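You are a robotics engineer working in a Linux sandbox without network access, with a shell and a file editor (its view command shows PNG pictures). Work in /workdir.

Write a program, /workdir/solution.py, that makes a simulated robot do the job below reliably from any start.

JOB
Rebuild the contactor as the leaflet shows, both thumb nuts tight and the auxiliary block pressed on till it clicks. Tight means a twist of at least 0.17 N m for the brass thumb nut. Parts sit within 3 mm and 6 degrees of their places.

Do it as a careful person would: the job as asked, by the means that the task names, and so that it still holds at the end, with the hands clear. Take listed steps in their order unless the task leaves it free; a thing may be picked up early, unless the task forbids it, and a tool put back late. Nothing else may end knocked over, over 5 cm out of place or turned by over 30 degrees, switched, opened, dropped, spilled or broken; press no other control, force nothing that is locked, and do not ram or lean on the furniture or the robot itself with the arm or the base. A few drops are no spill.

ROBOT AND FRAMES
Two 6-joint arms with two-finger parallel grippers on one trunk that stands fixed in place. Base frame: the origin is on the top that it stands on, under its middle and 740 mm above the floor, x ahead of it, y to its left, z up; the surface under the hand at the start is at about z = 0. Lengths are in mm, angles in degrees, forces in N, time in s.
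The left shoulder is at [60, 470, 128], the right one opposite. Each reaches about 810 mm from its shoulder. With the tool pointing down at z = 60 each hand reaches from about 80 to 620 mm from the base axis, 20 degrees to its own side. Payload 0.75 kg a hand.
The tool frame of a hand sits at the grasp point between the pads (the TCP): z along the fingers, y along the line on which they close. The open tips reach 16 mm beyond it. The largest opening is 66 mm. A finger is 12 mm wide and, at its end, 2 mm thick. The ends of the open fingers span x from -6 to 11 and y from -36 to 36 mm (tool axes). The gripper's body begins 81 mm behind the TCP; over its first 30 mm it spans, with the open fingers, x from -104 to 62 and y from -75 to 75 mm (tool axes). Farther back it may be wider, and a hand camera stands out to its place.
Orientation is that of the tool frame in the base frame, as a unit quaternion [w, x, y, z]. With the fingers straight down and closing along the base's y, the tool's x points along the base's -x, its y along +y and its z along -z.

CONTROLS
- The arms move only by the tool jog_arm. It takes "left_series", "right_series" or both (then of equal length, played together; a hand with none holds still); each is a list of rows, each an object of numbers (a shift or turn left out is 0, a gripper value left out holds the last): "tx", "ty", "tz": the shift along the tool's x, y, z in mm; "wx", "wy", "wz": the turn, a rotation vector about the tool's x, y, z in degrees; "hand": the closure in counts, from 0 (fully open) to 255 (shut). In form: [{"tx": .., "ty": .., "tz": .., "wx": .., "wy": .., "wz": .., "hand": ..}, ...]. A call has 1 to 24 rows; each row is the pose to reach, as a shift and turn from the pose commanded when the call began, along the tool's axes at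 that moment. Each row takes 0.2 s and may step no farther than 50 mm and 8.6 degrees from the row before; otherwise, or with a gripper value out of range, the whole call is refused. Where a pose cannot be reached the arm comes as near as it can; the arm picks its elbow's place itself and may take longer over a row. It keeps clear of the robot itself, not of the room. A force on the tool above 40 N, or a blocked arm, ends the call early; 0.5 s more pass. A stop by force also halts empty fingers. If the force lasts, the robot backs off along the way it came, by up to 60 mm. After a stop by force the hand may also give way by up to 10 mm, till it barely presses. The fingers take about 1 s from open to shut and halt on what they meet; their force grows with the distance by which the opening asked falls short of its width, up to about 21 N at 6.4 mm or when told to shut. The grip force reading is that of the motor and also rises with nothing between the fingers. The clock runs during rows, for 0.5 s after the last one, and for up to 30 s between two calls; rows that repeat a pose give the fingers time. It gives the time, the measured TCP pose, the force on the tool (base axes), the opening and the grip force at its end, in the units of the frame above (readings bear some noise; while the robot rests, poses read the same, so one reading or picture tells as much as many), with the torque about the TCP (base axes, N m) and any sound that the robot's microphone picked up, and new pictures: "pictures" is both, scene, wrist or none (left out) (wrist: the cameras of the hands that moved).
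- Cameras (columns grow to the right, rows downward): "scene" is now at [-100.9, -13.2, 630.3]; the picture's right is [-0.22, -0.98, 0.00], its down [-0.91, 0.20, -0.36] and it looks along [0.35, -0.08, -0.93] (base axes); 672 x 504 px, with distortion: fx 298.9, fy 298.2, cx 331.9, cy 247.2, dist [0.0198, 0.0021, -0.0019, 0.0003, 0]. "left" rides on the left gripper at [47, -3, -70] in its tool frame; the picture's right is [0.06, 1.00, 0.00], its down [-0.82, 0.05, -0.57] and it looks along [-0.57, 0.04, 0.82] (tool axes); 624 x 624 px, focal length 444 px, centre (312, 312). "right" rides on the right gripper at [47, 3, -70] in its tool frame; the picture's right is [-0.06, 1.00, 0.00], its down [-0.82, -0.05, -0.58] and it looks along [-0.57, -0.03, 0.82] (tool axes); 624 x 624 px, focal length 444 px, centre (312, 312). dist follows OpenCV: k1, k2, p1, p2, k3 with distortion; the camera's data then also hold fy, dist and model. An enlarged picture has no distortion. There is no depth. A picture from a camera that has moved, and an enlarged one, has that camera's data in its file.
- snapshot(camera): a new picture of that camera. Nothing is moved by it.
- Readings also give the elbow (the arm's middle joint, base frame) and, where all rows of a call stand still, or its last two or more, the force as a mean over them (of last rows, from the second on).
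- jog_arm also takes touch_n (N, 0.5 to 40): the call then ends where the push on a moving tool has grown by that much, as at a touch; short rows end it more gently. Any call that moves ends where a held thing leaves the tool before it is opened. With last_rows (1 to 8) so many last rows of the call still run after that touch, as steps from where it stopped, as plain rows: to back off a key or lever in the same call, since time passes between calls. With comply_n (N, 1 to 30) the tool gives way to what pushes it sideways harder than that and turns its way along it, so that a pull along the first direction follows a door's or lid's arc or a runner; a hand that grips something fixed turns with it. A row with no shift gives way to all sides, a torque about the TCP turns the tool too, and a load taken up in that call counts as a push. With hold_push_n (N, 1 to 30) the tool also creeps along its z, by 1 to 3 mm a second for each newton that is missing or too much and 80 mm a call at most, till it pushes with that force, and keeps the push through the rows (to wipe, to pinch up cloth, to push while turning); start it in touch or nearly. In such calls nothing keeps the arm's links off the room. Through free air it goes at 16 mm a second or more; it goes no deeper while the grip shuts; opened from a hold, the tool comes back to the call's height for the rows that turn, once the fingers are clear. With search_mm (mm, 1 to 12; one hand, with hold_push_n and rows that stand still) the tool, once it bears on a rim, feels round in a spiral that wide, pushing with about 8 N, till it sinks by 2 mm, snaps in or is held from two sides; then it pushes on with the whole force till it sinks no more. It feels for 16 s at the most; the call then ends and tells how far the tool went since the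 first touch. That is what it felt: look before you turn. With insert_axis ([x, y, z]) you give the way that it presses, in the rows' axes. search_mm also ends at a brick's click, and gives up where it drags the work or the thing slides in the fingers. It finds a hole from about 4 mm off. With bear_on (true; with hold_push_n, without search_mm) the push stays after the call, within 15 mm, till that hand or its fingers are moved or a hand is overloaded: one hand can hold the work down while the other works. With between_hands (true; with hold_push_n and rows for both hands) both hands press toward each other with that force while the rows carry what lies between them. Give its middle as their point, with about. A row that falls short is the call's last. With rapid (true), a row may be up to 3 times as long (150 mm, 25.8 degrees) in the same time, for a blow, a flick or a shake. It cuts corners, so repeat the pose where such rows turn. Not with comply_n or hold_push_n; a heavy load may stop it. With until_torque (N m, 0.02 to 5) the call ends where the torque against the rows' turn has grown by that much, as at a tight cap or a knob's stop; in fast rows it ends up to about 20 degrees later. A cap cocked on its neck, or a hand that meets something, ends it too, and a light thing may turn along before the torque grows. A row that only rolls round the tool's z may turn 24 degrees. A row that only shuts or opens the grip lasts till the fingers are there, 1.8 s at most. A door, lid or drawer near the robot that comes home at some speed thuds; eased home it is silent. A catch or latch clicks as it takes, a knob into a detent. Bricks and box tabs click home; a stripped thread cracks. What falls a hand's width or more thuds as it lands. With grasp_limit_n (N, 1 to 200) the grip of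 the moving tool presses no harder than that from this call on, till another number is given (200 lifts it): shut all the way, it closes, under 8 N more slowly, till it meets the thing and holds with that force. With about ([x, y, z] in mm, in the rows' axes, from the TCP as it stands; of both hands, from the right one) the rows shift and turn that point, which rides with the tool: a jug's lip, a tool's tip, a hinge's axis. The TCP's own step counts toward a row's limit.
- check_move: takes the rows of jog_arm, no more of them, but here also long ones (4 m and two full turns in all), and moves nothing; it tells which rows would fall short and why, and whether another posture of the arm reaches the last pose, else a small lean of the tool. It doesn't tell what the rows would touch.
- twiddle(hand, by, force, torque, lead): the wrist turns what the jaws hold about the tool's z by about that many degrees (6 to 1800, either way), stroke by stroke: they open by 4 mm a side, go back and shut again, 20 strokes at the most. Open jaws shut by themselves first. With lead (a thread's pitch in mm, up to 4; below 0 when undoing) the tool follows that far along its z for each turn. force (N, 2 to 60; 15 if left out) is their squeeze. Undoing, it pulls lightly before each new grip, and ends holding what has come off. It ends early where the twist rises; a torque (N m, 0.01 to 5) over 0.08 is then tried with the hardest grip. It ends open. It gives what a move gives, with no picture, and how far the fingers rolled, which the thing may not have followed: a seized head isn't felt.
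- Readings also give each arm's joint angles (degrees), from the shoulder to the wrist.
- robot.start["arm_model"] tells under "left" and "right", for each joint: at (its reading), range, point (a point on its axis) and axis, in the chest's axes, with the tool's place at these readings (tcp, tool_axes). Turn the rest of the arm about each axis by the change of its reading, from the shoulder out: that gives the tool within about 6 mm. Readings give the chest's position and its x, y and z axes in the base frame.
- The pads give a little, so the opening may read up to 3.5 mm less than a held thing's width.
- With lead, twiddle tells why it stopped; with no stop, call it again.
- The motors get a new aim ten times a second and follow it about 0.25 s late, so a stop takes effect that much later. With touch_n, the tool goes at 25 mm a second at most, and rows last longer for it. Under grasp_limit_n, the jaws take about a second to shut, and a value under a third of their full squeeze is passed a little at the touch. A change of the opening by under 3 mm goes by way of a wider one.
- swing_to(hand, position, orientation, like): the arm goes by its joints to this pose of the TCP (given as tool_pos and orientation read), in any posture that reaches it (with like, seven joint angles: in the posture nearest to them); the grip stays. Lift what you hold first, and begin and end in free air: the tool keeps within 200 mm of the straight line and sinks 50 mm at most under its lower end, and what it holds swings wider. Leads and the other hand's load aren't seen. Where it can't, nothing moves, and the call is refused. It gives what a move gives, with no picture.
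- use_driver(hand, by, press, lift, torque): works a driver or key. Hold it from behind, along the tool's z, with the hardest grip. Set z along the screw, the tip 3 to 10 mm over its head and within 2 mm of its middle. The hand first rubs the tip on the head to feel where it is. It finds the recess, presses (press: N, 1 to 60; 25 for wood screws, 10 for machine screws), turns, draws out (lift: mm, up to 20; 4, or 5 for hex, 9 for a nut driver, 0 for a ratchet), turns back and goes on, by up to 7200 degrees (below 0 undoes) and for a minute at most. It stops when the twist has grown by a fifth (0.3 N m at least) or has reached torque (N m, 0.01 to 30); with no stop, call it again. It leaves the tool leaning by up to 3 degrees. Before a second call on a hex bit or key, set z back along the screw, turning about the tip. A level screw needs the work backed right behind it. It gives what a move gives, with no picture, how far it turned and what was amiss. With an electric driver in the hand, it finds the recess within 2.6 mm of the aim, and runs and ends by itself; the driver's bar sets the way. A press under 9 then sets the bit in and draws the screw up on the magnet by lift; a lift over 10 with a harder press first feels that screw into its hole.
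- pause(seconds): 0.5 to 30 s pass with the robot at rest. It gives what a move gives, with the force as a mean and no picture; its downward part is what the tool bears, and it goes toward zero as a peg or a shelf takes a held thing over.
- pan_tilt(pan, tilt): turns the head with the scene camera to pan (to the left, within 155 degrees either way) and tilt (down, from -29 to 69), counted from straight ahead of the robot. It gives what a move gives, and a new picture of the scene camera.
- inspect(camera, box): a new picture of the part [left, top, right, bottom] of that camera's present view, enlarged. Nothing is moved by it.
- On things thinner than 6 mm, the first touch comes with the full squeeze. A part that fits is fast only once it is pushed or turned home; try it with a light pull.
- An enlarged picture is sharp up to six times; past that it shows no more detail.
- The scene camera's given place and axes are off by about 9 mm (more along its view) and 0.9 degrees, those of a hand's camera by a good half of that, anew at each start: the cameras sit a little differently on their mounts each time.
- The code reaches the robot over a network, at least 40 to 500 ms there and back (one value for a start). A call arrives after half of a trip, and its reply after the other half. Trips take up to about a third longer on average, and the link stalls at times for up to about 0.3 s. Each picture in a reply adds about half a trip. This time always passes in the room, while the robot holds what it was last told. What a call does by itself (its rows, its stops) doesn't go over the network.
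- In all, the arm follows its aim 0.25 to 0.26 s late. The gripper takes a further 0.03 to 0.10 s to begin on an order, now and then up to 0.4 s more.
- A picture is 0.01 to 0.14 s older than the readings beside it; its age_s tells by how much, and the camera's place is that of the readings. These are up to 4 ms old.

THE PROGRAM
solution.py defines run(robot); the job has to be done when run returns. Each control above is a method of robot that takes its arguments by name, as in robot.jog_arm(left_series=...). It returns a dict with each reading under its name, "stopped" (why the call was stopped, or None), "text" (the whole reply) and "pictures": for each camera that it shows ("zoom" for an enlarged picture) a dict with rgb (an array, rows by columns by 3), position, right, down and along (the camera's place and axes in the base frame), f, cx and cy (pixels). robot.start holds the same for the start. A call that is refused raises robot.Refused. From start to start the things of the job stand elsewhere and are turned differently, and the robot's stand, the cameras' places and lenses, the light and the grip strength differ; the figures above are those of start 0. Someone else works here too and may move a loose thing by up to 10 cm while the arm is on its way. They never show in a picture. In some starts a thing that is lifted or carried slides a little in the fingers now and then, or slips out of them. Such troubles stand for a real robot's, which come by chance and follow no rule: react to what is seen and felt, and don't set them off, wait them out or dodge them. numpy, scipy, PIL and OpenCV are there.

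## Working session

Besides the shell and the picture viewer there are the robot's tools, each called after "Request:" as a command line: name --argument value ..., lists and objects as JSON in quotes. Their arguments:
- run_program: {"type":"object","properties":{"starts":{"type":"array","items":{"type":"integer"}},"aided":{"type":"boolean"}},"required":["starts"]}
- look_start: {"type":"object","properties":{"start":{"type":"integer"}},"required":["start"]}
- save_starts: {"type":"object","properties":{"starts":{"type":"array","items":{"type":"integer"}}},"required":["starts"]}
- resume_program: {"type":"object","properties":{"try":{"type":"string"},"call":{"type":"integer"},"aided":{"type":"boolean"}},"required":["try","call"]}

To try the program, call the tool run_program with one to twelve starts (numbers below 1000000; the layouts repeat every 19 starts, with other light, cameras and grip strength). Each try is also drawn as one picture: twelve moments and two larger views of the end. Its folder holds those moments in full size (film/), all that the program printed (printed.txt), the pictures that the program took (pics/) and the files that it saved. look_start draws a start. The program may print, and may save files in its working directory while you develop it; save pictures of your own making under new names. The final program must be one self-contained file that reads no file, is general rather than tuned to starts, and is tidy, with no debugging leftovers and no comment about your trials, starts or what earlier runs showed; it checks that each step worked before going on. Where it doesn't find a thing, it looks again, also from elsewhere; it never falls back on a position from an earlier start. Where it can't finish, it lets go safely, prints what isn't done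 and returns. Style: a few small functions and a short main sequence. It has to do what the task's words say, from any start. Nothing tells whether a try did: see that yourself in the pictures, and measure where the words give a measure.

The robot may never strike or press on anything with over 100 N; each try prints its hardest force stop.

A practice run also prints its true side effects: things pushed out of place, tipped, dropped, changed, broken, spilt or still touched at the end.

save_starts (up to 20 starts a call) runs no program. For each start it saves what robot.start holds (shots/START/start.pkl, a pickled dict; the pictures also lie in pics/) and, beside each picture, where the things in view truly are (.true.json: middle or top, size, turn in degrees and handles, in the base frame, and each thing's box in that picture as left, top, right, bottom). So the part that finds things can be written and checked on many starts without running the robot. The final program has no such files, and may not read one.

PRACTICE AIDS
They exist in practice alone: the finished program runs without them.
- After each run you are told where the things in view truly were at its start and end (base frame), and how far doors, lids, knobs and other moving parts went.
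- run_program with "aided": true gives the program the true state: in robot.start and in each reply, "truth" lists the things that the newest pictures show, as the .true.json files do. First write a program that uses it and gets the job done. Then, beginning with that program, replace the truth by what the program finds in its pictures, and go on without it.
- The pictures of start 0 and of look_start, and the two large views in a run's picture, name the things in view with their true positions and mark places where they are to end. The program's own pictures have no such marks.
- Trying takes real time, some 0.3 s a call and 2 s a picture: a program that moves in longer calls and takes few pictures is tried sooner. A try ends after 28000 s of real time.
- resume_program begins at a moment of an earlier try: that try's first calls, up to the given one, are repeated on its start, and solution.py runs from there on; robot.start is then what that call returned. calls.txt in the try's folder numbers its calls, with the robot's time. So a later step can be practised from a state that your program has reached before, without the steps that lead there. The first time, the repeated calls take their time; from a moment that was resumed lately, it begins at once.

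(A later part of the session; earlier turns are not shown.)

```bash
cd /workdir && cat dev/p4_arm.py
```

```text
# ---------------------------------------------------------------- an arm and its camera

FULL_OPENING, FINGER_TIP = 66, 16
CLEAR = 128  # a height above the contactor's studs
EASY_REACH, LONGEST_REACH = 555, 597  # from the shoulder to the wrist
DRAG = np.array([0.28, 0.6, 0.3, 0.12, 0.1, 0.25])  # how far each joint trails its command, in degrees
FLEX = [1.2, 1.2, 1.2, 0.3, 0.3, 0.3]  # the part of the tool's error that changes with the posture
HAND_BODY = [(-104, 0, -81), (-60, 0, -81), (62, 0, -70), (0, -75, -81), (0, 75, -81)]  # its outermost points
ROW_KEYS = ("tx", "ty", "tz", "wx", "wy", "wz")


class Trouble(Exception):
    pass


def closure(opening):
    return float(np.clip(255 * (1 - opening / FULL_OPENING), 0, 255))


class Arm:
    """One arm. Its poses are true ones: the readings, set right by what its camera has seen."""

    def __init__(self, robot, side):
        self.robot, self.side, self.sign = robot, side, 1 if side == "left" else -1
        model = robot.start["arm_model"][side]
        self.joints = [k for k, (low, high) in enumerate(model["range"]) if high > low]
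        self.zero = np.array(model["at"])[self.joints]
        self.axes = unit(np.array(model["axis"]))[self.joints]
        self.points = np.array(model["point"])[self.joints] + robot.start["chest position"]
        self.tool = pose(np.add(model["tcp"], robot.start["chest position"]))
        self.tool[:3, :3] = Rotation.from_matrix(np.transpose(model["tool_axes"])).as_matrix()
        self.errors = np.zeros(15)  # of the six joints' readings, of the shoulder's place, and the flex
        self.doubt = spread([1, 0.8, 0.8, 3, 3, 4, 3, 3, 2] + FLEX)
        self.slack = np.zeros(6)  # how far the commanded joint angles lie from the measured ones
        self.held, self.load, self.held_width = None, None, 0  # the part in the fingers and its pose on the tool
        self.home = pose((190, 260 * self.sign, 200), (0, 0, 90 * self.sign)) @ DOWN  # it hides nothing from the head
        self.read(robot.start)
        self.looked_from, self.roll_sign = self.q, np.sign(self.chain(self.q)[1][5, 5])
        self.mount = self.find_mount(View(robot.start["pictures"][side]))

    def chain(self, q):
        """The tool's pose at these joint angles, and its motion along its own axes for a degree of each."""
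        T, motions = np.eye(4), []
        turns = Rotation.from_rotvec(self.axes * (q - self.zero)[:, None], degrees=True).as_matrix()
        for axis, point, R in zip(self.axes, self.points, turns):
            motions.append((T[:3, :3] @ axis, carry(T, point)))
            T = T @ np.block([[R, (point - R @ point)[:, None]], [np.zeros(3), 1]])
        T = T @ self.tool
        axes, points = np.transpose(motions, (1, 0, 2))
        return T, np.hstack([np.radians(np.cross(axes, T[:3, 3] - points)) @ T[:3, :3], axes @ T[:3, :3]]).T

    def solve(self, T, q):
        for _ in range(30):
            now, jac = self.chain(q)
            step = np.linalg.solve(jac, six(inv(now) @ T))
            q = q + step / max(1, abs(step).max() / 20)
            if abs(step).max() < 1e-3:
                break
        return q

    def pose_at(self, q):
        joints, place, *flex = np.split(self.errors, (6, 9, 12))
        return shifted(self.chain(q + joints)[0], place) @ pose(*flex)

    def angles_for(self, T, q):
        joints, place, *flex = np.split(self.errors, (6, 9, 12))
        return self.solve(shifted(T @ inv(pose(*flex)), -place), q + joints) - joints

    @property
    def pose(self):
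        return self.pose_at(self.q)

    def read(self, reply):
        w, x, y, z = reply[self.side + "_orientation"]
        told = pose(reply[self.side + "_tool_pos"], Rotation.from_quat([x, y, z, w]).as_rotvec(degrees=True))
        self.q = self.solve(told, np.array(reply[self.side + "_joint angles"])[self.joints])
        self.opening, self.force = reply[self.side + "_width"], np.array(reply[self.side + "_contact_force"])
        self.twist = told[:3, 2] @ reply[self.side + "_moment"]
        return reply

    def find_mount(self, view):
        """The camera's true pose on the tool, from where it sees the fingers."""
        told = inv(view.told) @ self.pose
        starts = [shifted(told, (0, 0, z)) for z in (-8, -4, 0, 4, 8)]
        fingers = [(finger_shape(self.opening, "finger"), np.eye(4))]
        return inv(locate(view, fingers, told, [4, 4, 4, 0.5, 0.5, 0.5], starts=starts)[0])

    def jog(self, rows, **options):
        try:
            reply = self.read(self.robot.jog_arm(**{self.side + "_series": rows}, **options))
        except self.robot.Refused as refusal:
            raise Trouble(f"a move was refused ({refusal})") from None
        reply["stopped"] = reply["stopped"] or "out of reach" in reply["text"]
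        if reply["stopped"]:
            self.slack = np.zeros(6)
        if self.held:
            part = self.held
            part.pose = self.pose @ self.load
            part.clicked |= "click" in reply["text"] or "snap" in reply["text"]
            if self.opening < self.held_width - 3:
                self.held, self.slack = None, np.zeros(6)
                raise Trouble(f"the {part.kind} left the fingers")
        return reply

    def rows_for(self, path):
        start = self.chain(self.q + self.slack)[0]
        return [dict(zip(ROW_KEYS, six(inv(start) @ self.chain(q)[0]).tolist())) for q in path]

    def follow(self, path, slack):
        """Runs through joint angles, with the commands leading them by slack. False if it was stopped."""
        if self.jog(self.rows_for([q + slack for q in path]))["stopped"]:
            return False
        self.slack = path[-1] + slack - self.q
        return True

    def outward(self, T):
        return unit((T[:3, 3] - self.points[0]) * (1, 1, 0))

    def off_foot(self, T, margin=8):
        """The pose itself or, if the hand may not come so near to the arm's own foot, the next one farther out."""
        for gap in range(0, 40, 2) if norm(T[:2, 3] - self.points[0, :2]) < 200 else ():
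            trial = shifted(T, (gap - margin) * self.outward(T))
            rows = self.rows_for([self.angles_for(raised(trial, z), self.nearest_roll(T)) for z in (30, 15, 0)])
            if "body" not in self.robot.check_move(**{self.side + "_series": rows})["text"]:
                return shifted(T, gap * self.outward(T))
        return T

    def to_wrist(self, T):
        """From the shoulder to the wrist, with the tool at this pose."""
        return carry(T @ inv(self.tool), self.points[4]) - self.points[1]

    def move(self, goal, speed=150):
        """Goes straight to a pose through free air, at about this many mm a second."""
        if not 100 < norm(self.to_wrist(goal)) < LONGEST_REACH:
            raise Trouble(f"the {self.side} arm can't reach so far")
        start, first, last = self.pose, self.q, self.angles_for(goal, self.nearest_roll(goal))
        count = int(np.ceil(1.4 * max(norm(goal[:3, 3] - start[:3, 3]) / (0.2 * speed), abs(last - first).max() / 6.5,
                                      norm(six(inv(start) @ goal)[3:]) / 6.5, 0.5)))
        path = []
        for t in np.arange(1, count + 1) / count:
            t -= 0.05 * np.sin(2 * np.pi * t)
            q = first + t * (last - first)
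            T = self.pose_at(q)
            T[:3, 3] = start[:3, 3] + t * (goal[:3, 3] - start[:3, 3])
            path.append(self.angles_for(T, q))
        for k in range(0, count, 24):
            part, before = path[k:k + 24], self.q
            ending = part[-1] - (part[-4] if len(part) > 6 else before)
            slack = np.where(abs(ending) > 0.3, np.sign(ending) * DRAG, np.clip(self.slack, -2 * DRAG, 2 * DRAG))
            if not self.follow(part, slack):
                raise Trouble(f"the {self.side} arm met something")
            self.slack = np.where(abs(self.q - before) > 2, slack, self.slack)

    def is_home(self):
        return norm(self.pose[:3, 3] - self.home[:3, 3]) < 25

    def go_home(self):
        if not self.is_home():
            self.rise(CLEAR + 25)
            self.move(self.home)

    def rise(self, height, speed=100):
        """Goes straight up till the TCP is at this height."""
        if height > self.pose[2, 3] + 2:
            self.move(raised(self.pose, height - self.pose[2, 3]), speed)

    def draw_up(self, height):
        """Lifts the tool slowly and straight, as out of a socket."""
        path = [self.angles_for(raised(self.pose, z), self.q) for z in np.arange(1, height + 0.5)]
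        lifting = (abs(path[-1] - self.q) > 0.01 * height) * (0, 1, 1, 0, 1, 0)
        if not self.follow(path, np.where(lifting, np.sign(path[-1] - self.q) * DRAG, self.slack)):
            raise Trouble(f"the {self.side} hand is caught")

    def sink(self, goal, push=5, within=99.0, play=0.0, patience=1):
        """Lowers the tool to a pose in small steps and steers at each, except for the first mm of play.
        It waits where it is farther aside than a funnel that ends within so many mm of the pose.
        False if something holds it up against a push of so many N for as many steps as it has patience."""
        down = np.sign(self.angles_for(raised(self.pose, -1), self.q) - self.q) * (0, 1, 1, 0, 0, 0)
        slack = np.where(down * self.slack < abs(down) * DRAG, down * DRAG, self.slack)
        lag, stalls, waits, height = -3, 0, 0, None
        while True:
            *aside, above = self.pose[:3, 3] - goal[:3, 3]
            touching, wait = self.force[2] > push, norm(aside) > within + 0.2 * max(above, 0) and waits < 10
            if above < 0.6 and not wait:
                return True
            stalls += height is not None and (touching or lag > 10)
            if stalls >= patience:
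                return False
            step = 0 if wait or touching else np.clip(above / 3.5, 1.5, 8)
            height = height if wait and height is not None else max(above, 0)
            target = shifted(goal, (*np.multiply(aside, min(1, play / norm(aside))), height))
            aim = self.angles_for(target, self.q)
            lower = self.angles_for(raised(target, -step), aim) - aim
            if not self.follow([self.q + (0 if touching else 0.6) * (aim - self.q) + lower], slack):
                return False
            sunk = above - (self.pose[2, 3] - goal[2, 3])
            lag = 0 if sunk > max(0.7 * step, 1) else lag + step - sunk
            slack, waits, height = self.slack, waits + wait, height if wait else max(above - sunk, 0)
            note("  sink", inv(goal) @ self.pose, lag, self.force, wait)

    def relax(self):
        self.follow([self.q], np.zeros(6))

    def nearest_roll(self, goal):
        """The present joint angles, with the arm and the wrist turned toward a pose."""
        q, shoulder = self.q.copy(), self.points[0]
        for joint, angle in ((0, lambda T: yaw_to(shoulder, T[:3, 3])), (5, yaw_of)):
            now, jac = self.chain(q)
            q[joint] = wrap(q[joint] + wrap(angle(goal) - angle(now)) * np.sign(now[2, :3] @ jac[3:, joint]))
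        return q

    def settle(self, goal, within=2.0):
        """Goes to a pose and corrects till the tool rests within so many mm of it."""
        for _ in range(5):
            self.move(goal, 120)
            miss = self.pose[:3, 3] - goal[:3, 3]
            if norm(miss[:2]) < within and abs(miss[2]) < 3:
                break

    def roll(self, angle, step, opening, **options):
        """Sets the fingers, then turns the wrist alone by so many degrees a row. Gives the angle turned."""
        count, start, aim = int(abs(angle) / step) + 1, self.q[5], self.q + self.slack
        rows = [dict(wz=angle * min(k / count, 1), hand=closure(opening)) for k in range(count + 2)]
        if not self.jog(rows, **options)["stopped"]:
            self.slack = aim + (0, 0, 0, 0, 0, angle * self.roll_sign) - self.q
        return (self.q[5] - start) * self.roll_sign

    def grip(self, opening):
        self.held = None
        self.jog([dict(hand=closure(opening))] * 2)

    def look(self):
        """A picture, with the camera's pose (eye), the doubt about that, and what the hand itself hides."""
        view = View(self.jog([dict(tx=0)], pictures="wrist")["pictures"][self.side])
        kept = np.r_[np.ones(9), np.full(6, np.exp(-(2 + norm(self.q - self.looked_from)) / 60))]
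        self.errors, self.looked_from = self.errors * kept, self.q
        self.doubt = self.doubt * np.outer(kept, kept) + spread([0] * 9 + FLEX) * (1 - kept ** 2)
        view.hidden = [(finger_shape(self.opening - 1), inv(self.mount))]
        self.stamp(view)
        return view

    def stamp(self, view):
        jac = self.sensitivity()
        view.eye, view.doubt = self.pose @ self.mount, jac @ self.doubt @ jac.T

    def sensitivity(self):
        """How the camera moves, along its own axes, with each of the errors."""
        T, jac = self.chain(self.q + self.errors[:6])
        return adjoint(inv(self.mount)) @ np.hstack([jac, np.vstack([T[:3, :3].T, np.zeros((3, 3))]), np.eye(6)])

    def learn(self, view, eye, doubt):
        """Takes in the camera's pose as a picture showed it, and the doubt that is left about it."""
        gain = self.doubt @ self.sensitivity().T @ inv(view.doubt)
        for _ in range(4):
            self.errors += gain @ six(inv(self.pose @ self.mount) @ eye)
        self.doubt -= gain @ (view.doubt - doubt) @ gain.T
        self.stamp(view)
```

```bash
cd /workdir && cat dev/p5_scene.py
```

```text
# ---------------------------------------------------------------- searching the table

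MAST = Shape([disc(100, (0, 40), "grey", sides=48), box((200, 80), (40, 41), "veil", (-110, 0), traced=False),
              disc(300, (-1, 0), "mat", traced=False)])
PANS = (0, 20, -20)
TABLE = [(x, y, 5) for x in (-10, 130, 270) for y in range(-350, 351, 140)]


def overview(robot, pan):
    """The table as seen straight down from the head, pieced together from enlarged pictures.
    The foot of the head's mast, at the origin, shows where the camera truly is."""
    robot.pan_tilt(pan=pan, tilt=68)
    tiles = [View(robot.inspect(camera="scene", box=[left, top, left + 184, top + 138])["pictures"]["zoom"])
             for top in (128, 262) for left in (64, 244, 424)]
    eye = pose(tiles[0].told[:3, 3], (0, 0, -90)) @ DOWN
    picture = dict(rgb=np.zeros((680, 1360, 3), np.uint8), f=900, cx=680, cy=660,
                   position=eye[:3, 3], right=eye[:3, 0], down=eye[:3, 1], along=eye[:3, 2])
    lens = View(picture).lens
    for tile in tiles:
        warp = lens @ eye[:3, :3].T @ tile.told[:3, :3] @ inv(tile.lens)
        cv2.warpPerspective(cv2.GaussianBlur(tile.rgb, (0, 0), 0.5), warp, (1360, 680), picture["rgb"],
                            cv2.INTER_LINEAR, cv2.BORDER_TRANSPARENT)
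    view = View(picture)
    starts = [inv(raised(eye, z)) for z in (-24, -12, 0, 12, 24)]
    T, _, quality = locate(view, [(MAST, np.eye(4))], inv(eye), [12, 12, 12, 0.01, 0.01, 0.01], starts=starts)
    view.eye = inv(T) if quality > 0.5 else eye
    return view


def tint_match(view, bodies, others):
    """1 where the picture has the mean tint of the bodies' paints, less the more it differs,
    and 0 where other bodies stand in front of them or in their place."""
    spots = view.pixels(np.vstack([carry(T, shape.corners) for shape, T in bodies]))
    grid = np.stack(np.meshgrid(*np.linspace(spots.min(0), spots.max(0), 30).T), -1).reshape(-1, 2)
    depth, paint, _ = view.cast(grid, bodies)
    if np.mean((view.cast(grid, others)[0] < depth + 3)[paint > 0]) > 0.4:
        return 0
    seen, due = (tints[paint > 0, 1:].mean(0) for tints in (view.colours(grid), PAINT_LAB[paint]))
    return min(1, ((20 + 0.3 * norm(due)) / norm(seen - due)) ** 2)


def distinct(hits, count):
    """The best few of some (score, pose), without those that lie near a better one."""
    kept = []
    for hit in sorted(hits, key=lambda hit: -hit[0]):
        if len(kept) < count and all(apart(hit[1], other[1]) > 15 for other in kept):
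            kept.append(hit)
    return kept


def search(view, bodies, places, turns, others=()):
    """Where some bodies show that stand on the level around these places: (score, pose), best first."""
    size, seen, hits, found = norm(bodies[0][0].high - bodies[0][0].low), inv(view.eye), [], []
    for T in [pose(place, (0, 0, turn)) for place in places for turn in turns]:
        spot, eye = (seen @ T)[:3, 3], view.eye[:3, 3]
        outline = Outline(view, bodies, seen @ T, view.hidden, step=view.f / spot[2] * (2 + size / 18))
        for score, shift in outline.slide(view, seen @ T, 104, 3 + (size > 60)):
            ray = view.eye[:3, :3] @ view.rays(view.pixels(spot[None]) + shift)[0]
            hits.append((score, pose(eye + ray * (T[2, 3] - eye[2]) / ray[2], (0, 0, yaw_of(T)))))
    twins = [view.eye @ T for shape, T in others if shape.solids is bodies[0][0].solids]
    for _, T in distinct([hit for hit in hits if all(apart(hit[1], twin) > 15 for twin in twins)], 6):
        starts = [seen @ T @ pose(turn=(0, 0, turn)) for turn in (0, -6, 6, -12, 12, 84, 90, 96)[:len(turns)]]
        T, _, quality = locate(view, bodies, seen @ T, [6, 6, 6, 0.7, 0.7, 5], [*view.hidden, *others], starts)
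        if quality > 0.3:
            tint = tint_match(view, [(shape, T @ at) for shape, at in bodies], others)
            found.append((quality * tint, level(view.eye @ T)))
    return distinct(found, 6)
```

```bash
cd /workdir && cat dev/p6_job.py
```

```text
# ---------------------------------------------------------------- the job

# How a part is held: the fingertips' height over its foot (below 0: till they touch the board),
# its width between the pads, and the hand's turn against it.
GRIPS = dict(base=(0, 0, 0), core=(17, 13.9, 90), coil=(8, 48, 0), armature=(20, 12.9, 0), deck=(-1.5, 55.6, 0),
             bridge=(-1.5, 33.9, 0), hood=(5, 43, 0), nut=(7.5, 23, 0), block=(10, 41.4, 0))
# Where it is put: the part that guides it, the height of its foot, how far it slides on, and the push in N.
SEATS = dict(core=("base", 13, 6.5, 10), coil=("core", 25, 24, 10), armature=("base", 53, 16.5, 10),
             deck=("base", 70, 43, 10), bridge=("armature", 85.6, 8.7, 6), hood=("base", 80, 33, 10),
             nut=("base", 107.3, 5.7, 5), block=("hood", 102.2, 5.5, 14))
# The leaflet's steps: each part and its place along the contactor.
STEPS = ([("core", 0), ("coil", 0), ("armature", 0), ("deck", 0)] + [("bridge", x) for x in POSTS] + [("hood", 0)]
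         + [("nut", x) for x in STUDS] + [("block", 0)])
# The ways in which a fallen part may lie, as its turn and its tip.
UPRIGHT, ON_END, ON_FACE, UPSIDE_DOWN = (0, 0), (0, -90), (90, -90), (0, 180)
LIES = dict(core=[ON_FACE], armature=[ON_FACE], bridge=[ON_END], nut=[ON_END, UPSIDE_DOWN],
            coil=[ON_END, ON_FACE, UPSIDE_DOWN], block=[ON_END, ON_FACE, UPSIDE_DOWN])
NECKS = dict(core=(26, 13.9), armature=(26, 8.9))  # the height and width at which a long part is held when fallen
SMALL = ("bridge", "nut", "block")
NUT_SEAT, NUT_PITCH, TIGHT, STROKE = 102.2, 0.8, 0.17, 190
TRIES = [(0, 0), (0, 0), (1.2, 0), (-1.2, 0), (0, 1.2), (0, -1.2)]  # where beside its seat a part is aimed
LOOKOUTS = [(x, y, 5) for x in (60, 160, 260) for y in (-300, -150, 0, 150, 300) if np.hypot(x, y) > 130]


class Part:
    def __init__(self, kind, T, lie=UPRIGHT):
        self.kind, self.clicked, self.lost = kind, False, False
        self.lay(T, lie)

    def lay(self, T, lie):
        self.pose, self.lie, self.shape, self.aside = T, lie, SHAPES[self.kind], 0
        self.tips, self.width, self.turn = GRIPS[self.kind]
        self.round = self.kind == "nut" and lie != ON_END
        if lie != UPRIGHT:
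            middle, self.shape = self.shape.middle[2], self.shape.tipped(*lie)
            neck, self.width = NECKS.get(self.kind, (middle, 2 * self.shape.high[1]))
            self.tips, self.aside, self.turn = self.shape.middle[2] - 7, middle - neck, 0

    def hold(self, lean=0, flip=np.eye(4)):
        """The pose, in the part's frame, of a tool that holds it."""
        height = max(self.tips, -1.5 + 11 * abs(np.sin(np.radians(lean))))
        tips = pose((self.aside, 0, height), (0, 0, self.turn)) @ flip @ DOWN
        return tips @ pose(turn=(0, lean, 0)) @ pose((-2.5, 0, -FINGER_TIP))

    def flips(self):
        """The turns about its axis after which it is held or seated just as well."""
        return [pose(turn=(0, 0, turn)) for turn in range(0, 360, 10 if self.round else 180)]

    def guises(self):
        """Copies of the part in each way that it may lie, with the turns that make it look different."""
        for lie in [UPRIGHT] + LIES.get(self.kind, []):
            guise = Part(self.kind, self.pose, lie)
            yield guise, [0] if guise.round else range(0, 360 if lie[1] == -90 else 180, 12)


def strain(arm, part, T):
    """How ill a pose of the tool suits the arm: the elbow far back, the arm stretched, or the wrist rolled far."""
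    wrist = arm.to_wrist(T)
    roll = abs(wrap(yaw_of(T) - (180 if part.turn else yaw_to(T[:3, 3], arm.points[0]))))
    return (max(200 - norm(wrist[:2]), 0) + 2 * max(norm(wrist) - EASY_REACH, 0)
            + roll * (0.15 if part.round and roll < 130 else 2))


def group(parts):
    return [(part.shape, inv(parts[0].pose) @ part.pose) for part in parts]


def bodies_in(view, parts):
    return [(part.shape, inv(view.eye) @ part.pose) for part in parts]


def find(view, parts, sigma, others=()):
    """Fits parts that belong together. Gives the first one's pose in the camera's frame, its covariance
    and the quality of the fit."""
    prior = inv(view.eye) @ parts[0].pose
    over = adjoint(inv(prior))
    doubt = spread(sigma) + over @ view.doubt @ over.T
    turns = np.sqrt(doubt[5, 5]) * np.array([-1, 0, 1]) if doubt[5, 5] > 4 else [0]
    starts = [prior @ pose(turn=(0, 0, turn)) for turn in turns]
    others = view.hidden + bodies_in(view, [part for part in others if part not in parts])
    return locate(view, group(parts), prior, doubt, others, starts)


def sightings(view, part, places, others):
    """Where a part shows around these places, however it lies: (score, pose), best first."""
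    return distinct([hit for guise, turns in part.guises() for hit in
                     search(view, group([guise]), places, turns, bodies_in(view, others))], 3)


def make_out(view, part, others):
    """Tells how a part lies that has been sighted. The lie that accounts for the most edges wins."""
    fits = []
    for guise, turns in part.guises():
        for turn in range(0, max(turns) + 1, 90):
            guise.pose = part.pose @ pose(turn=(0, 0, turn))
            T, _, quality = find(view, [guise], [5, 5, 3, 6, 6, 5], others)
            count = Outline(view, group([guise]), T, view.hidden + bodies_in(view, others)).weight.sum()
            fits.append((count * (quality - 0.45), quality, view.eye @ T, guise.lie))
    note("lies", [(round(a), round(b, 2), d, round(tilt_of(c))) for a, b, c, d in sorted(fits, key=lambda fit: -fit[0])[:4]])
    evidence, _, T, lie = max(fits, key=lambda fit: fit[0])
    if evidence > 0:
        part.lay(T if tilt_of(T) > 7 else level(T), lie)
    return evidence > 0


class Job:
    def __init__(self, robot):
        self.robot = robot
        self.arms = [Arm(robot, side) for side in ("left", "right")]
        self.base, self.built, self.loose, self.overview = None, [], [], None

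    def nearest_arm(self, T):
        return min(self.arms, key=lambda arm: norm(arm.points[0, :2] - T[:2, 3]))

    def all_but(self, part):
        return [other for other in self.built + self.loose if other is not part]

    # Seeing

    def survey(self):
        """Finds the contactor's base and the loose parts from the head, with the arms out of the way."""
        for arm in self.arms:
            arm.move(shifted(arm.pose, (220 - arm.pose[0, 3], 0, max(240 - arm.pose[2, 3], 0))))
            arm.go_home()
        wanted = ["base"] + [kind for kind, _ in STEPS]
        for pan in PANS:
            view = self.overview = overview(self.robot, pan)
            for kind in dict.fromkeys(wanted):
                hits = search(view, [(SHAPES[kind], np.eye(4))], TABLE, [0] if kind == "nut" else range(0, 180, 12),
                              bodies_in(view, self.loose))
                note("search", kind, [(round(float(score), 2), six(T)[[0, 1, 2, 5]]) for score, T in hits[:4]])
                for _, T in [hit for hit in hits if hit[0] > 0.48][:wanted.count(kind)]:
                    self.loose.append(Part(kind, T))
                    wanted.remove(kind)
            if not wanted:
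                break
        if "base" in wanted:
            raise Trouble("the contactor's base was not found")
        self.base = next(part for part in self.loose if part.kind == "base")
        self.base.pose[2, 3] = 0
        self.loose.remove(self.base)
        self.built.append(self.base)
        for arm in self.arms:
            arm.spots = [part.pose[:2, 3] for part in self.loose
                         if part.kind not in SMALL and self.nearest_arm(part.pose) is arm]
        for kind in wanted:
            self.loose.append(Part(kind, np.eye(4)))
            self.loose[-1].lost = True

    def find_contactor(self):
        """Looks from the head whether the contactor has been moved."""
        self.overview = overview(self.robot, 0)
        for score, T in search(self.overview, group(self.built), TABLE, range(0, 180, 12))[:1]:
            note("search base", score, inv(self.base.pose) @ T)
            change = inv(self.base.pose) @ T
            change = pose((*change[:2, 3], 0), (0, 0, wrap(yaw_of(change), 180)))
            if score > 0.48 and norm(six(change)) > 6:
                self.move_contactor(change)

    def move_contactor(self, change):
        change = self.base.pose @ change @ inv(self.base.pose)
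        for part in self.built:
            part.pose = change @ part.pose

    def see_contactor(self, arm, view, others=()):
        """Sets the arm's pose right by where its camera sees the contactor. What the arm's errors
        can't account for is put down to the base having slid."""
        T, cov, quality = find(view, self.built, [3, 3, 0.01, 0.01, 0.01, 1.8], others)
        if quality < 0.4:
            raise Trouble("the contactor is not where it was")
        prior = inv(view.eye) @ self.base.pose
        miss, over = six(inv(prior) @ T), adjoint(inv(prior))
        doubt, slid = over @ view.doubt @ over.T + cov, spread([0.3, 0.3, 0, 0, 0, 0.15])
        note("chi", miss @ np.linalg.solve(doubt + slid, miss))
        if miss @ np.linalg.solve(doubt + slid, miss) > 25:
            slid *= 400
        slide = slid @ np.linalg.solve(doubt + slid, miss)
        self.move_contactor(pose(slide[:3], slide[3:]))
        arm.learn(view, self.base.pose @ inv(T), adjoint(T) @ cov @ adjoint(T).T)

    def see_held(self, arm, view):
        """Measures how the part lies in the fingers."""
        part, over = arm.held, adjoint(inv(arm.load) @ pose((0, 0, FINGER_TIP - 5)))
        doubt = over @ spread([1.5, 1, 2.5, 1.5, 3, 1.5]) @ over.T
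        fits = [locate(view, group([part]), inv(arm.mount) @ arm.load, doubt * scale, view.hidden) for scale in (1, 8)]
        T, _, quality = fits[int(fits[1][2] > fits[0][2] + 0.05)]
        if quality > 0.25:
            arm.load = arm.mount @ T
        part.pose = arm.pose @ arm.load
        note("load", arm.opening, arm.load @ arm.hold)

    def see_part(self, view, part, sigma):
        T, _, quality = find(view, [part], sigma, self.built + self.loose)
        if quality < 0.33:
            raise Trouble(f"the {part.kind} is not where it was")
        part.pose = view.eye @ T

    def get_bearings(self, arm):
        """Looks at the contactor from a few sides, which shows how far the arm's readings are off."""
        T = pose(self.base.pose[:3, 3], (0, 0, yaw_to(self.base.pose[:3, 3], arm.points[0])))
        for shift, turn in (((55, 0, 185), 0), ((30, 40, 165), 25), ((30, -40, 150), -25)):
            arm.move(T @ pose(shift, (0, 0, turn)) @ DOWN)
            self.see_contactor(arm, arm.look())
        arm.go_home()
        note("errors", arm.errors)

    # Picking and placing

    def seat_of(self, kind, along):
        """The pose in which a part is put down, in the base's frame."""
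        guide, height, *_ = SEATS[kind]
        guide = inv(self.base.pose) @ next(part.pose for part in self.built if part.kind == guide)
        return level(guide) @ pose((along * np.sign(guide[0, 0]), 0, height - guide[2, 3]))

    def crowding(self, T):
        """How deep the hand's body would be in the room that the contactor and the head's mast take."""
        body = carry(T, HAND_BODY)
        near = carry(inv(self.base.pose), body)
        return max(0, ((75, 48, CLEAR) - np.c_[abs(near[:, :2]), near[:, 2]]).min(1).max(), 45 - norm(body[:, :2]).min())

    def best_hold(self, arm, part, seat=None):
        """The hold that suits the arm best, both at the part and over the seat that it is meant for."""
        target = part.pose if seat is None else self.base.pose @ seat
        targets = [raised(target, CLEAR - target[2, 3]) @ flip for flip in part.flips()[::4 if part.round else 1]]

        def cost(lean, flip):
            hold = part.hold(lean, flip)
            return (abs(lean) + strain(arm, part, part.pose @ hold) + 20 * self.crowding(part.pose @ hold)
                    + min(strain(arm, part, T @ hold) for T in targets))

        leans = [0] if part.turn else range(-15, 21, 5)
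        way = min([(lean, flip) for lean in leans for flip in part.flips()], key=lambda way: cost(*way))
        note("lean", way[0])
        return part.hold(*way)

    def travel(self, arm, goal):
        """Goes to a pose, and over the top of the contactor if that is near the way."""
        way = np.linspace(arm.pose[:2, 3], goal[:2, 3], 20)
        if norm(way - self.base.pose[:2, 3]).min() < 120:
            arm.rise(CLEAR + 40)
            if goal[2, 3] < CLEAR + 30:
                arm.move(raised(goal, CLEAR + 40 - goal[2, 3]))
        arm.move(goal)

    def pick(self, arm, part, hold):
        arm.hold = hold
        self.travel(arm, arm.off_foot(raised(part.pose @ hold, 55)))
        self.see_part(arm.look(), part, [5, 5, 5, 0.2, 0.2, 2.5])
        arm.settle(arm.off_foot(raised(part.pose @ hold, part.shape.high[2] - part.tips + 12)))
        self.see_part(arm.look(), part, [0.5, 0.5, 0.5, 0.2, 0.2, 1])
        arm.grip(part.width + 12)
        goal = arm.off_foot(part.pose @ hold, margin=3)
        if not arm.sink(goal, within=3):
            arm.relax()
        note("grip", inv(arm.pose) @ part.pose @ hold, arm.force, apart(goal, part.pose @ hold))
        if arm.pose[2, 3] > goal[2, 3] + 5:
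            raise Trouble(f"the fingers did not get down beside the {part.kind}")
        arm.grip(0)
        if apart(goal, part.pose @ hold) > 3:  # it is only nipped at its edge: draw it out and take it anew
            arm.move(shifted(arm.pose, 25 * arm.outward(goal) + (0, 0, 2)), 30)
            part.pose = shifted(part.pose, 25 * arm.outward(goal) * (arm.opening > part.width / 2))
            self.let_go(arm, 60)
            raise Trouble(f"the {part.kind} lay too near the arm's foot")
        if abs(arm.opening - part.width) > 2.5:
            raise Trouble(f"the {part.kind} is not between the fingers")
        arm.held, arm.held_width, arm.load, arm.picked_at = part, arm.opening, inv(arm.pose) @ part.pose, part.pose
        arm.load[1, 3] = 0
        arm.draw_up(12)
        arm.move(arm.off_foot(raised(arm.pose, 38)), 60)
        self.see_held(arm, arm.look())

    def put_down(self, arm, spot, tipped=np.eye(4)):
        """Lowers the held part onto a free spot of a board till it touches, and lets go."""
        part = arm.held
        ways = part.flips() if part.lie[1] != -90 and tilt_of(tipped) < 45 else [tipped]
        goal = min([spot @ way @ inv(arm.load) for way in ways], key=lambda T: strain(arm, part, T))
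        goal = raised(goal, spot[2, 3] - carry(goal @ arm.load, part.shape.corners)[:, 2].min())
        self.travel(arm, raised(goal, 25))
        arm.sink(raised(goal, -15))
        arm.relax()
        self.let_go(arm, 60)
        part.pose = spot

    def let_go(self, arm, height=CLEAR + 25):
        arm.grip(max(arm.opening, arm.held_width) + 10)
        arm.move(raised(arm.pose, 25), 40)
        arm.rise(height, 80)
        arm.grip(FULL_OPENING)

    def check_aim(self, arm, contactor=True):
        view = arm.look()
        self.see_held(arm, view)
        if contactor:
            self.see_contactor(arm, view, [arm.held])
        arm.held.pose = arm.pose @ arm.load

    def place(self, arm, part, seat):
        """Brings the held part over the contactor and lowers it onto its seat, in the base's frame."""
        (*_, slide, push), top = SEATS[part.kind], CLEAR - seat[2, 3]
        blind = part.kind in ("deck", "hood")  # they hide the contactor from the camera when right over it
        seat = min([seat @ flip for flip in part.flips()],
                   key=lambda way: strain(arm, part, raised(self.base.pose @ way @ inv(arm.load), top)))

        def at(height, aside=(0, 0)):
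            return self.base.pose @ seat @ pose((*aside, height)) @ inv(arm.load)

        self.travel(arm, shifted(at(top + 5), (0, 150 * arm.sign, 0)))
        for aside in TRIES:
            lookouts = [at(top, (0, y)) for y in ((-55, 55) if blind else (0,))]
            arm.settle(min(lookouts, key=lambda T: norm(arm.to_wrist(T))))
            self.check_aim(arm)
            if blind:
                arm.settle(at(top))
            elif top > slide + 20:
                arm.sink(at(slide + 12))
                self.check_aim(arm)
            part.clicked = False
            arm.sink(at(slide + 4, aside), within=0.6)
            if arm.sink(at(slide - 3.5, aside), push, play=0.3, patience=3):
                arm.sink(at(-3, aside), push, play=1, patience=2)
                if part.kind == "block" and not part.clicked:
                    arm.sink(at(-5, aside), 2 * push, play=1, patience=3)
            self.check_aim(arm, not blind)
            note("seen", inv(self.base.pose @ seat) @ part.pose)
            down = (inv(self.base.pose @ seat) @ part.pose)[2, 3] < min(slide - 2.5, 5)
            if part.clicked if part.kind == "block" else down:
                return
            arm.draw_up(12)
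            arm.rise(at(top)[2, 3], 60)
        raise Trouble(f"the {part.kind} would not go in")

    def is_seated(self, arm, part, seat):
        """Looks whether the part shows on its seat."""
        depth = np.clip((inv(self.base.pose @ seat) @ part.pose)[2, 3], -5 * part.round, 0)
        trial = Part(part.kind, raised(self.base.pose @ seat, depth))
        view = arm.look()
        self.see_contactor(arm, view, [trial])
        T, _, quality = find(view, [trial], [1, 1, 2, 1, 1, 1], self.built)
        miss = inv(self.base.pose @ seat) @ view.eye @ T
        note("seated", quality, miss)
        if quality < 0.45 or norm(miss[:2, 3]) > 3 or miss[2, 3] > 3.5 or tilt_of(miss) > 6:
            return False
        part.lay(self.base.pose @ seat @ level(raised(miss, depth - miss[2, 3])), UPRIGHT)
        return part.clicked or part.kind != "block"

    def fit(self, part, along):
        """Puts a part on its seat, from wherever it has got to."""
        if part in self.built:
            self.built.remove(part)
            self.loose.append(part)
        seat, lost, part.lost = self.seat_of(part.kind, along), part.lost, True
        near = apart(part.pose, self.base.pose) < 100
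        if not (lost and near and self.is_seated(self.hover(self.base.pose @ seat), part, seat)):
            if lost:
                self.find_again(part)
            for _ in range(4):
                if part.lie != UPRIGHT:
                    self.turn_over(part)
            arm = self.take_turn(part.pose)
            self.pick(arm, part, self.best_hold(arm, part, seat))
            self.place(arm, part, seat)
            self.let_go(arm)
            if not self.is_seated(arm, part, seat):
                raise Trouble(f"the {part.kind} is not on its seat")
        self.loose.remove(part)
        self.built.append(part)
        if part.kind == "nut":
            self.tighten(self.take_turn(part.pose), part)

    def take_turn(self, T):
        """Gives the arm that is nearest to a pose, once the other one is out of the way."""
        arm = self.nearest_arm(T)
        for other in self.arms:
            if other is not arm:
                other.go_home()
        return arm

    # Getting over mishaps

    def insist(self, step, *arguments):
        """Tries a step till it works. After a mishap the hands back off and the head has a new look."""
        for attempt in range(10):
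            try:
                if attempt:
                    self.back_off()
                    self.find_contactor()
                return step(*arguments)
            except Trouble as trouble:
                print(f"Mishap: {trouble}.")
                _tr(self.robot, "mishap", *[getattr(part, "kind", "base") for part in arguments[:1]])
        raise Trouble("too many mishaps")

    def back_off(self):
        """Puts down what the hands hold and parks them."""
        for arm in self.arms:
            if arm.held:
                part, spot = arm.held, arm.picked_at
                arm.move(raised(arm.pose, 15), 20)
                self.put_down(arm, self.bench(arm, part) if part.kind in SMALL or spot[2, 3] > 20 else level(spot))
            elif not arm.is_home():
                self.let_go(arm, CLEAR + 40)
            arm.go_home()

    def hover(self, T):
        """Brings the nearest hand over a pose, for a look. Gives its arm."""
        arm = self.take_turn(T)
        height = max(T[2, 3] + 80, CLEAR + 35 if apart(T, self.base.pose) < 130 else 0)
        lean = np.clip((200 - norm(T[:2, 3] - arm.points[0, :2])) / 3.5, 0, 25)
        over = pose((*T[:2, 3], height), (0, 0, yaw_to(T[:3, 3], arm.points[0]))) @ DOWN @ pose(turn=(0, lean, 0))
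        self.travel(arm, arm.off_foot(over))
        return arm

    def examine(self, part, T, wide=False):
        """Has a close look at a place. True if the part is there, and then it is known how it lies."""
        view, others = self.hover(T).look(), self.all_but(part)
        _keep(self, view, part, T)
        steps = (-80, 0, 80) if wide else (0,)
        for score, sighted in sightings(view, part, [T[:3, 3] + (x, y, 0) for x in steps for y in steps], others)[:1]:
            note("sighted", score, sighted)
            if score > 0.4 and apart(sighted, T) > 40:
                return wide and self.examine(part, sighted)
            part.pose = sighted
            return score > 0.3 and make_out(view, part, others)
        return False

    def find_again(self, part):
        """Looks for a part: on the contactor if it was there, then from the head, then all over from the hands."""
        last = part.pose
        hits = sightings(self.overview, part, TABLE, self.all_but(part))
        note("from the head", [(round(float(score), 2), six(T)[[0, 1, 2, 5]]) for score, T in hits])
        places = [(T, False) for score, T in hits if score > 0.35 and 90 < norm(T[:2, 3]) and T[0, 3] < 350]
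        if apart(last, self.base.pose) < 100:
            top = max(other.pose[2, 3] + (other is not self.base) * other.shape.high[2] for other in self.built)
            places[:0] = [(last, False), (raised(last, top - last[2, 3]), False)]
        places += [(T, True) for T in sorted(map(pose, LOOKOUTS), key=lambda T: apart(T, last))]
        if not any(self.examine(part, *place) for place in places):
            part.pose = last
            raise Trouble(f"the {part.kind} is nowhere to be seen")

    def bench(self, arm, part):
        """A free spot on the arm's board, turned so that the hand has room to lean along its x."""
        others = [other for other in self.loose if other is not part]
        middle = np.mean(arm.spots, 0)

        def cost(T):
            return (sum(300 * (apart(T, other.pose) < 55) for other in others) + norm(T[:2, 3] - middle)
                    + sum(100 * (apart(T @ pose((-135, 0, 0)), other.pose) < 60) for other in others))

        return min([pose((*spot, 10), (0, 0, yaw_to(spot, arm.points[0]) + turn * arm.sign))
                    for spot in [middle, *arm.spots] for turn in (90, -90)], key=cost)

    def turn_over(self, part):
        """Takes a fallen part to a free spot and tips it there by a quarter turn, toward upright."""
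        arm = self.take_turn(part.pose)
        bench = self.bench(arm, part)
        if apart(part.pose, bench) > 20 or abs(wrap(yaw_of(part.pose) - yaw_of(bench))) > 25:
            self.pick(arm, part, self.best_hold(arm, part))
            self.put_down(arm, bench)
        self.pick(arm, part, part.hold(33))
        self.put_down(arm, level(arm.picked_at), part.hold(-47) @ arm.load)
        if not self.examine(part, part.pose):
            raise Trouble(f"the {part.kind} has rolled off")

    # Tightening

    def over_nut(self, arm, nut, tips):
        """The tool's pose at the start of a stroke, with the fingertips so far over the nut's foot."""
        yaw = yaw_to(nut.pose[:3, 3], arm.points[0]) + 65 * arm.sign + STROKE / 2
        return pose(nut.pose[:3, 3], (0, 0, yaw)) @ pose((-0.3, 0, tips + FINGER_TIP)) @ DOWN

    def see_nut(self, arm, nut):
        """Gives the height of the nut's foot."""
        view = arm.look()
        self.see_contactor(arm, view)
        self.see_part(view, nut, [0.5, 0.5, 1, 0.1, 0.1, 0.01])
        nut.pose = level(nut.pose)
        note("nut", inv(self.base.pose) @ nut.pose, inv(self.over_nut(arm, nut, 5)) @ arm.pose, arm.slack)
        return nut.pose[2, 3]

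    def straddle(self, arm, nut):
        """Brings the open fingers around the nut's head, close enough to its axis to turn it."""
        for _ in range(5):
            miss = (inv(arm.pose) @ self.over_nut(arm, nut, 5))[:3, 3]
            if abs(miss[0]) < 1.3 and abs(miss[1]) < 2 and abs(miss[2]) < 2.5:
                return
            if miss[2] < -1:
                arm.draw_up(4 - miss[2])
            arm.sink(self.over_nut(arm, nut, 5), within=0.8)
            self.see_nut(arm, nut)

    def wrench(self, arm):
        """Turns the gripped nut in small steps till the pads slip. Gives the twists that it took."""
        start, twists = arm.q[5], []
        for _ in range(10):
            arm.roll(5, 3, 0)
            twists.append(-arm.twist)
        note("wrench", np.array(twists))
        arm.roll((start - arm.q[5]) * arm.roll_sign, 22, 36)
        return twists

    def tighten(self, arm, nut):
        """Runs a nut down its stud, stroke by stroke, and tightens it."""
        idle = []
        arm.grip(36)
        arm.move(shifted(self.over_nut(arm, nut, 40), (0, 120 * arm.sign, 0)))
        arm.settle(self.over_nut(arm, nut, 30))
        self.see_nut(arm, nut)
        for stroke in range(30):
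            self.straddle(arm, nut)
            turned = arm.roll(STROKE, 10, 0, until_torque=0.12)
            note("rolled", turned, arm.twist, arm.opening, arm.force)
            free = turned > STROKE - 4 and abs(arm.twist) < 0.16
            idle += [-arm.twist] * int(free)
            arm.roll(-turned, 22, 36)
            if free and stroke % 3 < 2:
                nut.pose = raised(nut.pose, -NUT_PITCH * turned / 360)
            elif self.see_nut(arm, nut) < NUT_SEAT + 1 and not free:
                self.straddle(arm, nut)
                twist = np.sort(self.wrench(arm))[-3:].mean() - np.mean(idle or 0.08)
                print(f"A nut is down, with a twist of {twist:.2f} N m.")
                if twist >= TIGHT:
                    break
        else:
            raise Trouble("a nut did not get tight")
        self.let_go(arm)
```

```bash
cd /workdir && cat dev/p7_run.py dev/hooks.py dev/main_dev.py dev/main_exp.py dev/show.sh dev/ld.py
```

```text
def run(robot):
    job, to_do = Job(robot), list(STEPS)
    try:
        job.survey()
        for arm in job.arms:
            job.insist(job.get_bearings, arm)
        for kind, along in STEPS:
            note("=====", kind, along, "%.0f" % _time.process_time())
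            job.insist(job.fit, next(part for part in job.loose if part.kind == kind), along)
            to_do.pop(0)
        print("The contactor is rebuilt.")
    except Trouble as trouble:
        print(f"Given up, as {trouble}. Not fitted: {', '.join(kind for kind, _ in to_do)}.")
    try:
        job.back_off()
    except Trouble as trouble:
        print(f"The hands are not parked, as {trouble}.")

# ======================= development hooks
import pickle as _pk, os as _os, time as _time, sys as _sys
np.set_printoptions(suppress=True,linewidth=200,precision=2)
_N=[0]; _LOG=[]; _PIC=[0]
def note(label,*a):
    print('%4d'%_N[0],label,*[six(x) if getattr(x,'shape',None)==(4,4) else (round(x,2) if isinstance(x,float) else x) for x in a])
class _Spy:
    def __init__(s,r): s._r=r; s.start=r.start; s.Refused=r.Refused
    def __getattr__(s,n):
        f=getattr(s._r,n)
        def g(**kw):
            r=f(**kw); _N[0]+=1
            _LOG.append((n,kw,{k:v for k,v in r.items() if k not in('pictures','truth')}))
            if r.get('stopped'): note('STOPPED',n,r['stopped'])
            for l in r['text'].split('\n'):
                if not any(l.startswith(w) for w in ('taken','time','left_','right_','chest','head pan','left joints','right joints','stops so','stopped')) and n not in('inspect','pan_tilt'): note('TEXT',l[:400])
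            return r
        return g
_locate=locate
_KIND={id(s):k for k,s in SHAPES.items()}
def locate(view,bodies,prior,sigma,others=(),starts=None,keep=3):
    t0=_time.process_time()
    T,cov,q=_locate(view,bodies,prior,sigma,others,starts,keep)
    name=_KIND.get(id(bodies[0][0]),'fingers')
    if _SAVE:
        _os.makedirs('fits',exist_ok=True); _PIC[0]+=1
        if not hasattr(view,'_im'): view._im=cv2.resize((255*(view.rgb/255.)**.75).astype(np.uint8),None,fx=1.5,fy=1.5,interpolation=cv2.INTER_CUBIC); view._k=0; view._n=_N[0]
        ol=Outline(view,bodies,T,others,4)
        if len(ol.points):
            for p in (ol.project(view,T)[0]+.5)*1.5-.5: cv2.circle(view._im,(int(p[0]*16),int(p[1]*16)),12,[(0,255,255),(255,0,255),(255,255,0)][view._k%3],-1,cv2.LINE_AA,4)
        cv2.putText(view._im,'%d %s %.2f'%(view._n,name,q),(5,20+22*view._k),0,.7,(255,255,0),2); view._k+=1
        cv2.imwrite('fits/%04d%s.jpg'%(view._n,'' if _N[0] else '_%d'%_PIC[0]),view._im[...,::-1])
        _pk.dump(dict(n=view._n,name=name,bodies=[(_KIND.get(id(s)),a) for s,a in bodies],prior=prior,sigma=sigma,others=[(_KIND.get(id(s)) or s.corners,a) for s,a in others],starts=starts,T=T,q=q),open('fits/%04d_%d.pkl'%(view._n,view._k),'wb'))
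    note('   fit',name,q,inv(prior)@T,'sd',np.sqrt(cov.diagonal()),'%.1fs'%(_time.process_time()-t0))
    return T,cov,q
_SAVE=True
def _truth_parts(truth):
    out=[]
    for t in truth:
        for key,kind in (('base','base'),('core','core'),('coil','coil'),('armature','armature'),('deck','deck'),('hood','hood'),('bridge','bridge'),('nut','nut'),('auxiliary','block')):
            if key in t['name']: out.append(Part(kind,pose(t['centre'][:2]+[t['foot_top_z'][0]],(0,0,t['yaw']))))
    return out
class _P(_pk.Pickler):
    def persistent_id(s,o):
        if isinstance(o,_Spy): return 'robot'
        if isinstance(o,Shape) and id(o) in _KIND: return 'shape '+_KIND[id(o)]
        if isinstance(o,type) and o.__name__ in ('Job','Arm','Head','Part','View','Shape'): return 'class '+o.__name__
def _checkpoint(job,label):
    job._n=_N[0]; _P(open('cp_%04d.pkl'%_N[0],'wb')).dump(job); note('CHECKPOINT',label)
def _restore(robot,path):
    class U(_pk.Unpickler):
        def persistent_load(s,k): return robot if k=='robot' else SHAPES[k[6:]] if k[0]=='s' else globals()[k[6:]]
    job=U(open(path,'rb')).load(); _N[0]=job._n
    return job
def _compare(job,arm,seat):
    view=job.head.zoom(seat[:3,3],250); part=arm.held; part.pose=arm.pose@arm.load
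    T,_,q=find(view,[job.base]+job.fitted,[1,1,.1,.02,.02,.5],[part]); view.eye=job.base.pose@inv(T); view.doubt*=.01
    T,_,q=find(view,[part],[1,1,.2,.2,.2,.5],[job.base]+job.fitted)
    note('COMPARE arm',inv(seat)@part.pose,'head',inv(seat)@view.eye@T)
def _tr(robot,label,*keys):
    r=robot.snapshot(camera='scene')
    note(label,'TRUE',' | '.join('%s %d %d foot %d tilt %d yaw %d'%(t['name'].split()[-1],*t['centre'][:2],t['foot_top_z'][0],t['tilt'],t['yaw']) for t in r.get('truth',[]) if any(k in t['name'] for k in keys)))
def _keep(job,view,part,T):
    r=job.robot.snapshot(camera='scene'); tr=[t for t in r.get('truth',[]) if part.kind in t['name']]
    note('EXAMINE',part.kind,T,[(t['centre'],t['yaw'],t['tilt']) for t in tr])
    _pk.dump(dict(rgb=view.rgb,f=view.f,centre=view.centre,eye=view.eye,doubt=view.doubt,hidden=[(s.solids,a) for s,a in view.hidden],kind=part.kind,T=T,truth=tr,others=[(p.kind,p.pose,p.lie) for p in job.all_but(part)],over=(job.overview.rgb,job.overview.eye)),open('ex_%04d.pkl'%_N[0],'wb'))
_run=run
def _before(robot): pass
def run(robot):
    robot=_Spy(robot)
    try:
        _run(robot)
    finally:
        _pk.dump(_LOG,open('log.pkl','wb'))
        print(' '*2500)
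_survey=Job.survey; _place=Job.place; _tighten=Job.tighten
DROPS={}
def survey(job):
    _survey(job)
    by=job.base.pose[1,3]
    if abs(by-60)<5:
        STEPS[:]=STEPS[:3]; DROPS.update(core=[((0,-50,0),15)],coil=[((0,-55,0),25)],armature=[((45,0,0),25)])
    elif abs(by+48)<4:
        STEPS[:]=[('deck',0),('hood',0),('nut',46),('block',0)]; DROPS.update(nut=['over',((0,0,0),40)],block=[((0,-55,0),15),((50,0,0),15)]); Job.tighten=lambda *a:None
    elif abs(by+40)<4:
        STEPS[:]=[('deck',0),('hood',0),('nut',46),('nut',-46),('block',0)]; DROPS.update(deck=[((0,0,0),60)],hood=[((15,0,0),60)])
def place(job,arm,part,seat):
    if DROPS.get(part.kind):
        d=DROPS[part.kind].pop(0); note('DROP',part.kind,d)
        if d=='over':
            bench=job.bench(arm,part); job.put_down(arm,bench)
            for lie in ((0,90),(0,180)):
                job.pick(arm,part,part.hold(33)); job.put_down(arm,level(arm.picked_at),part.hold(-47)@arm.load); part.lay(part.pose,lie); part.round=False
        else:
            if part.kind in SMALL: arm.move(raised(job.bench(arm,part),50)@pose(turn=(0,0,-90*arm.sign))@part.hold(0))
            arm.move(raised(arm.pose,d[1])@pose(turn=d[0])); arm.grip(66)
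        raise Trouble('dev drop')
    return _place(job,arm,part,seat)
Job.survey=survey; Job.place=place
_run=run
def _before(robot): pass
def run(robot):
    robot=_Spy(robot)
    try:
        _run(robot)
    finally:
        _pk.dump(_LOG,open('log.pkl','wb'))
        print(' '*2500)
#!/bin/bash
# show.sh [run prefix] [from pattern]
cd /workdir; R=$(ls -d runs/${1}* | tail -n 1); echo $R; sed -n "/${2:-.}/,\$p" $R/printed.txt | grep -v -E "${3:-sink}|^ *$" | sed -E 's/ sd \[.*//; s/ +/ /g' | cut -c1-220
import sys,pickle,numpy as np
sys.path.insert(0,'/workdir')
import solution as S
from solution import *
def load(p):
    class U(pickle.Unpickler):
        def persistent_load(s,k): return None if k=='robot' else S.SHAPES[k[6:]] if k[0]=='s' else getattr(S,k[6:])
    return U(open(p,'rb')).load()
```

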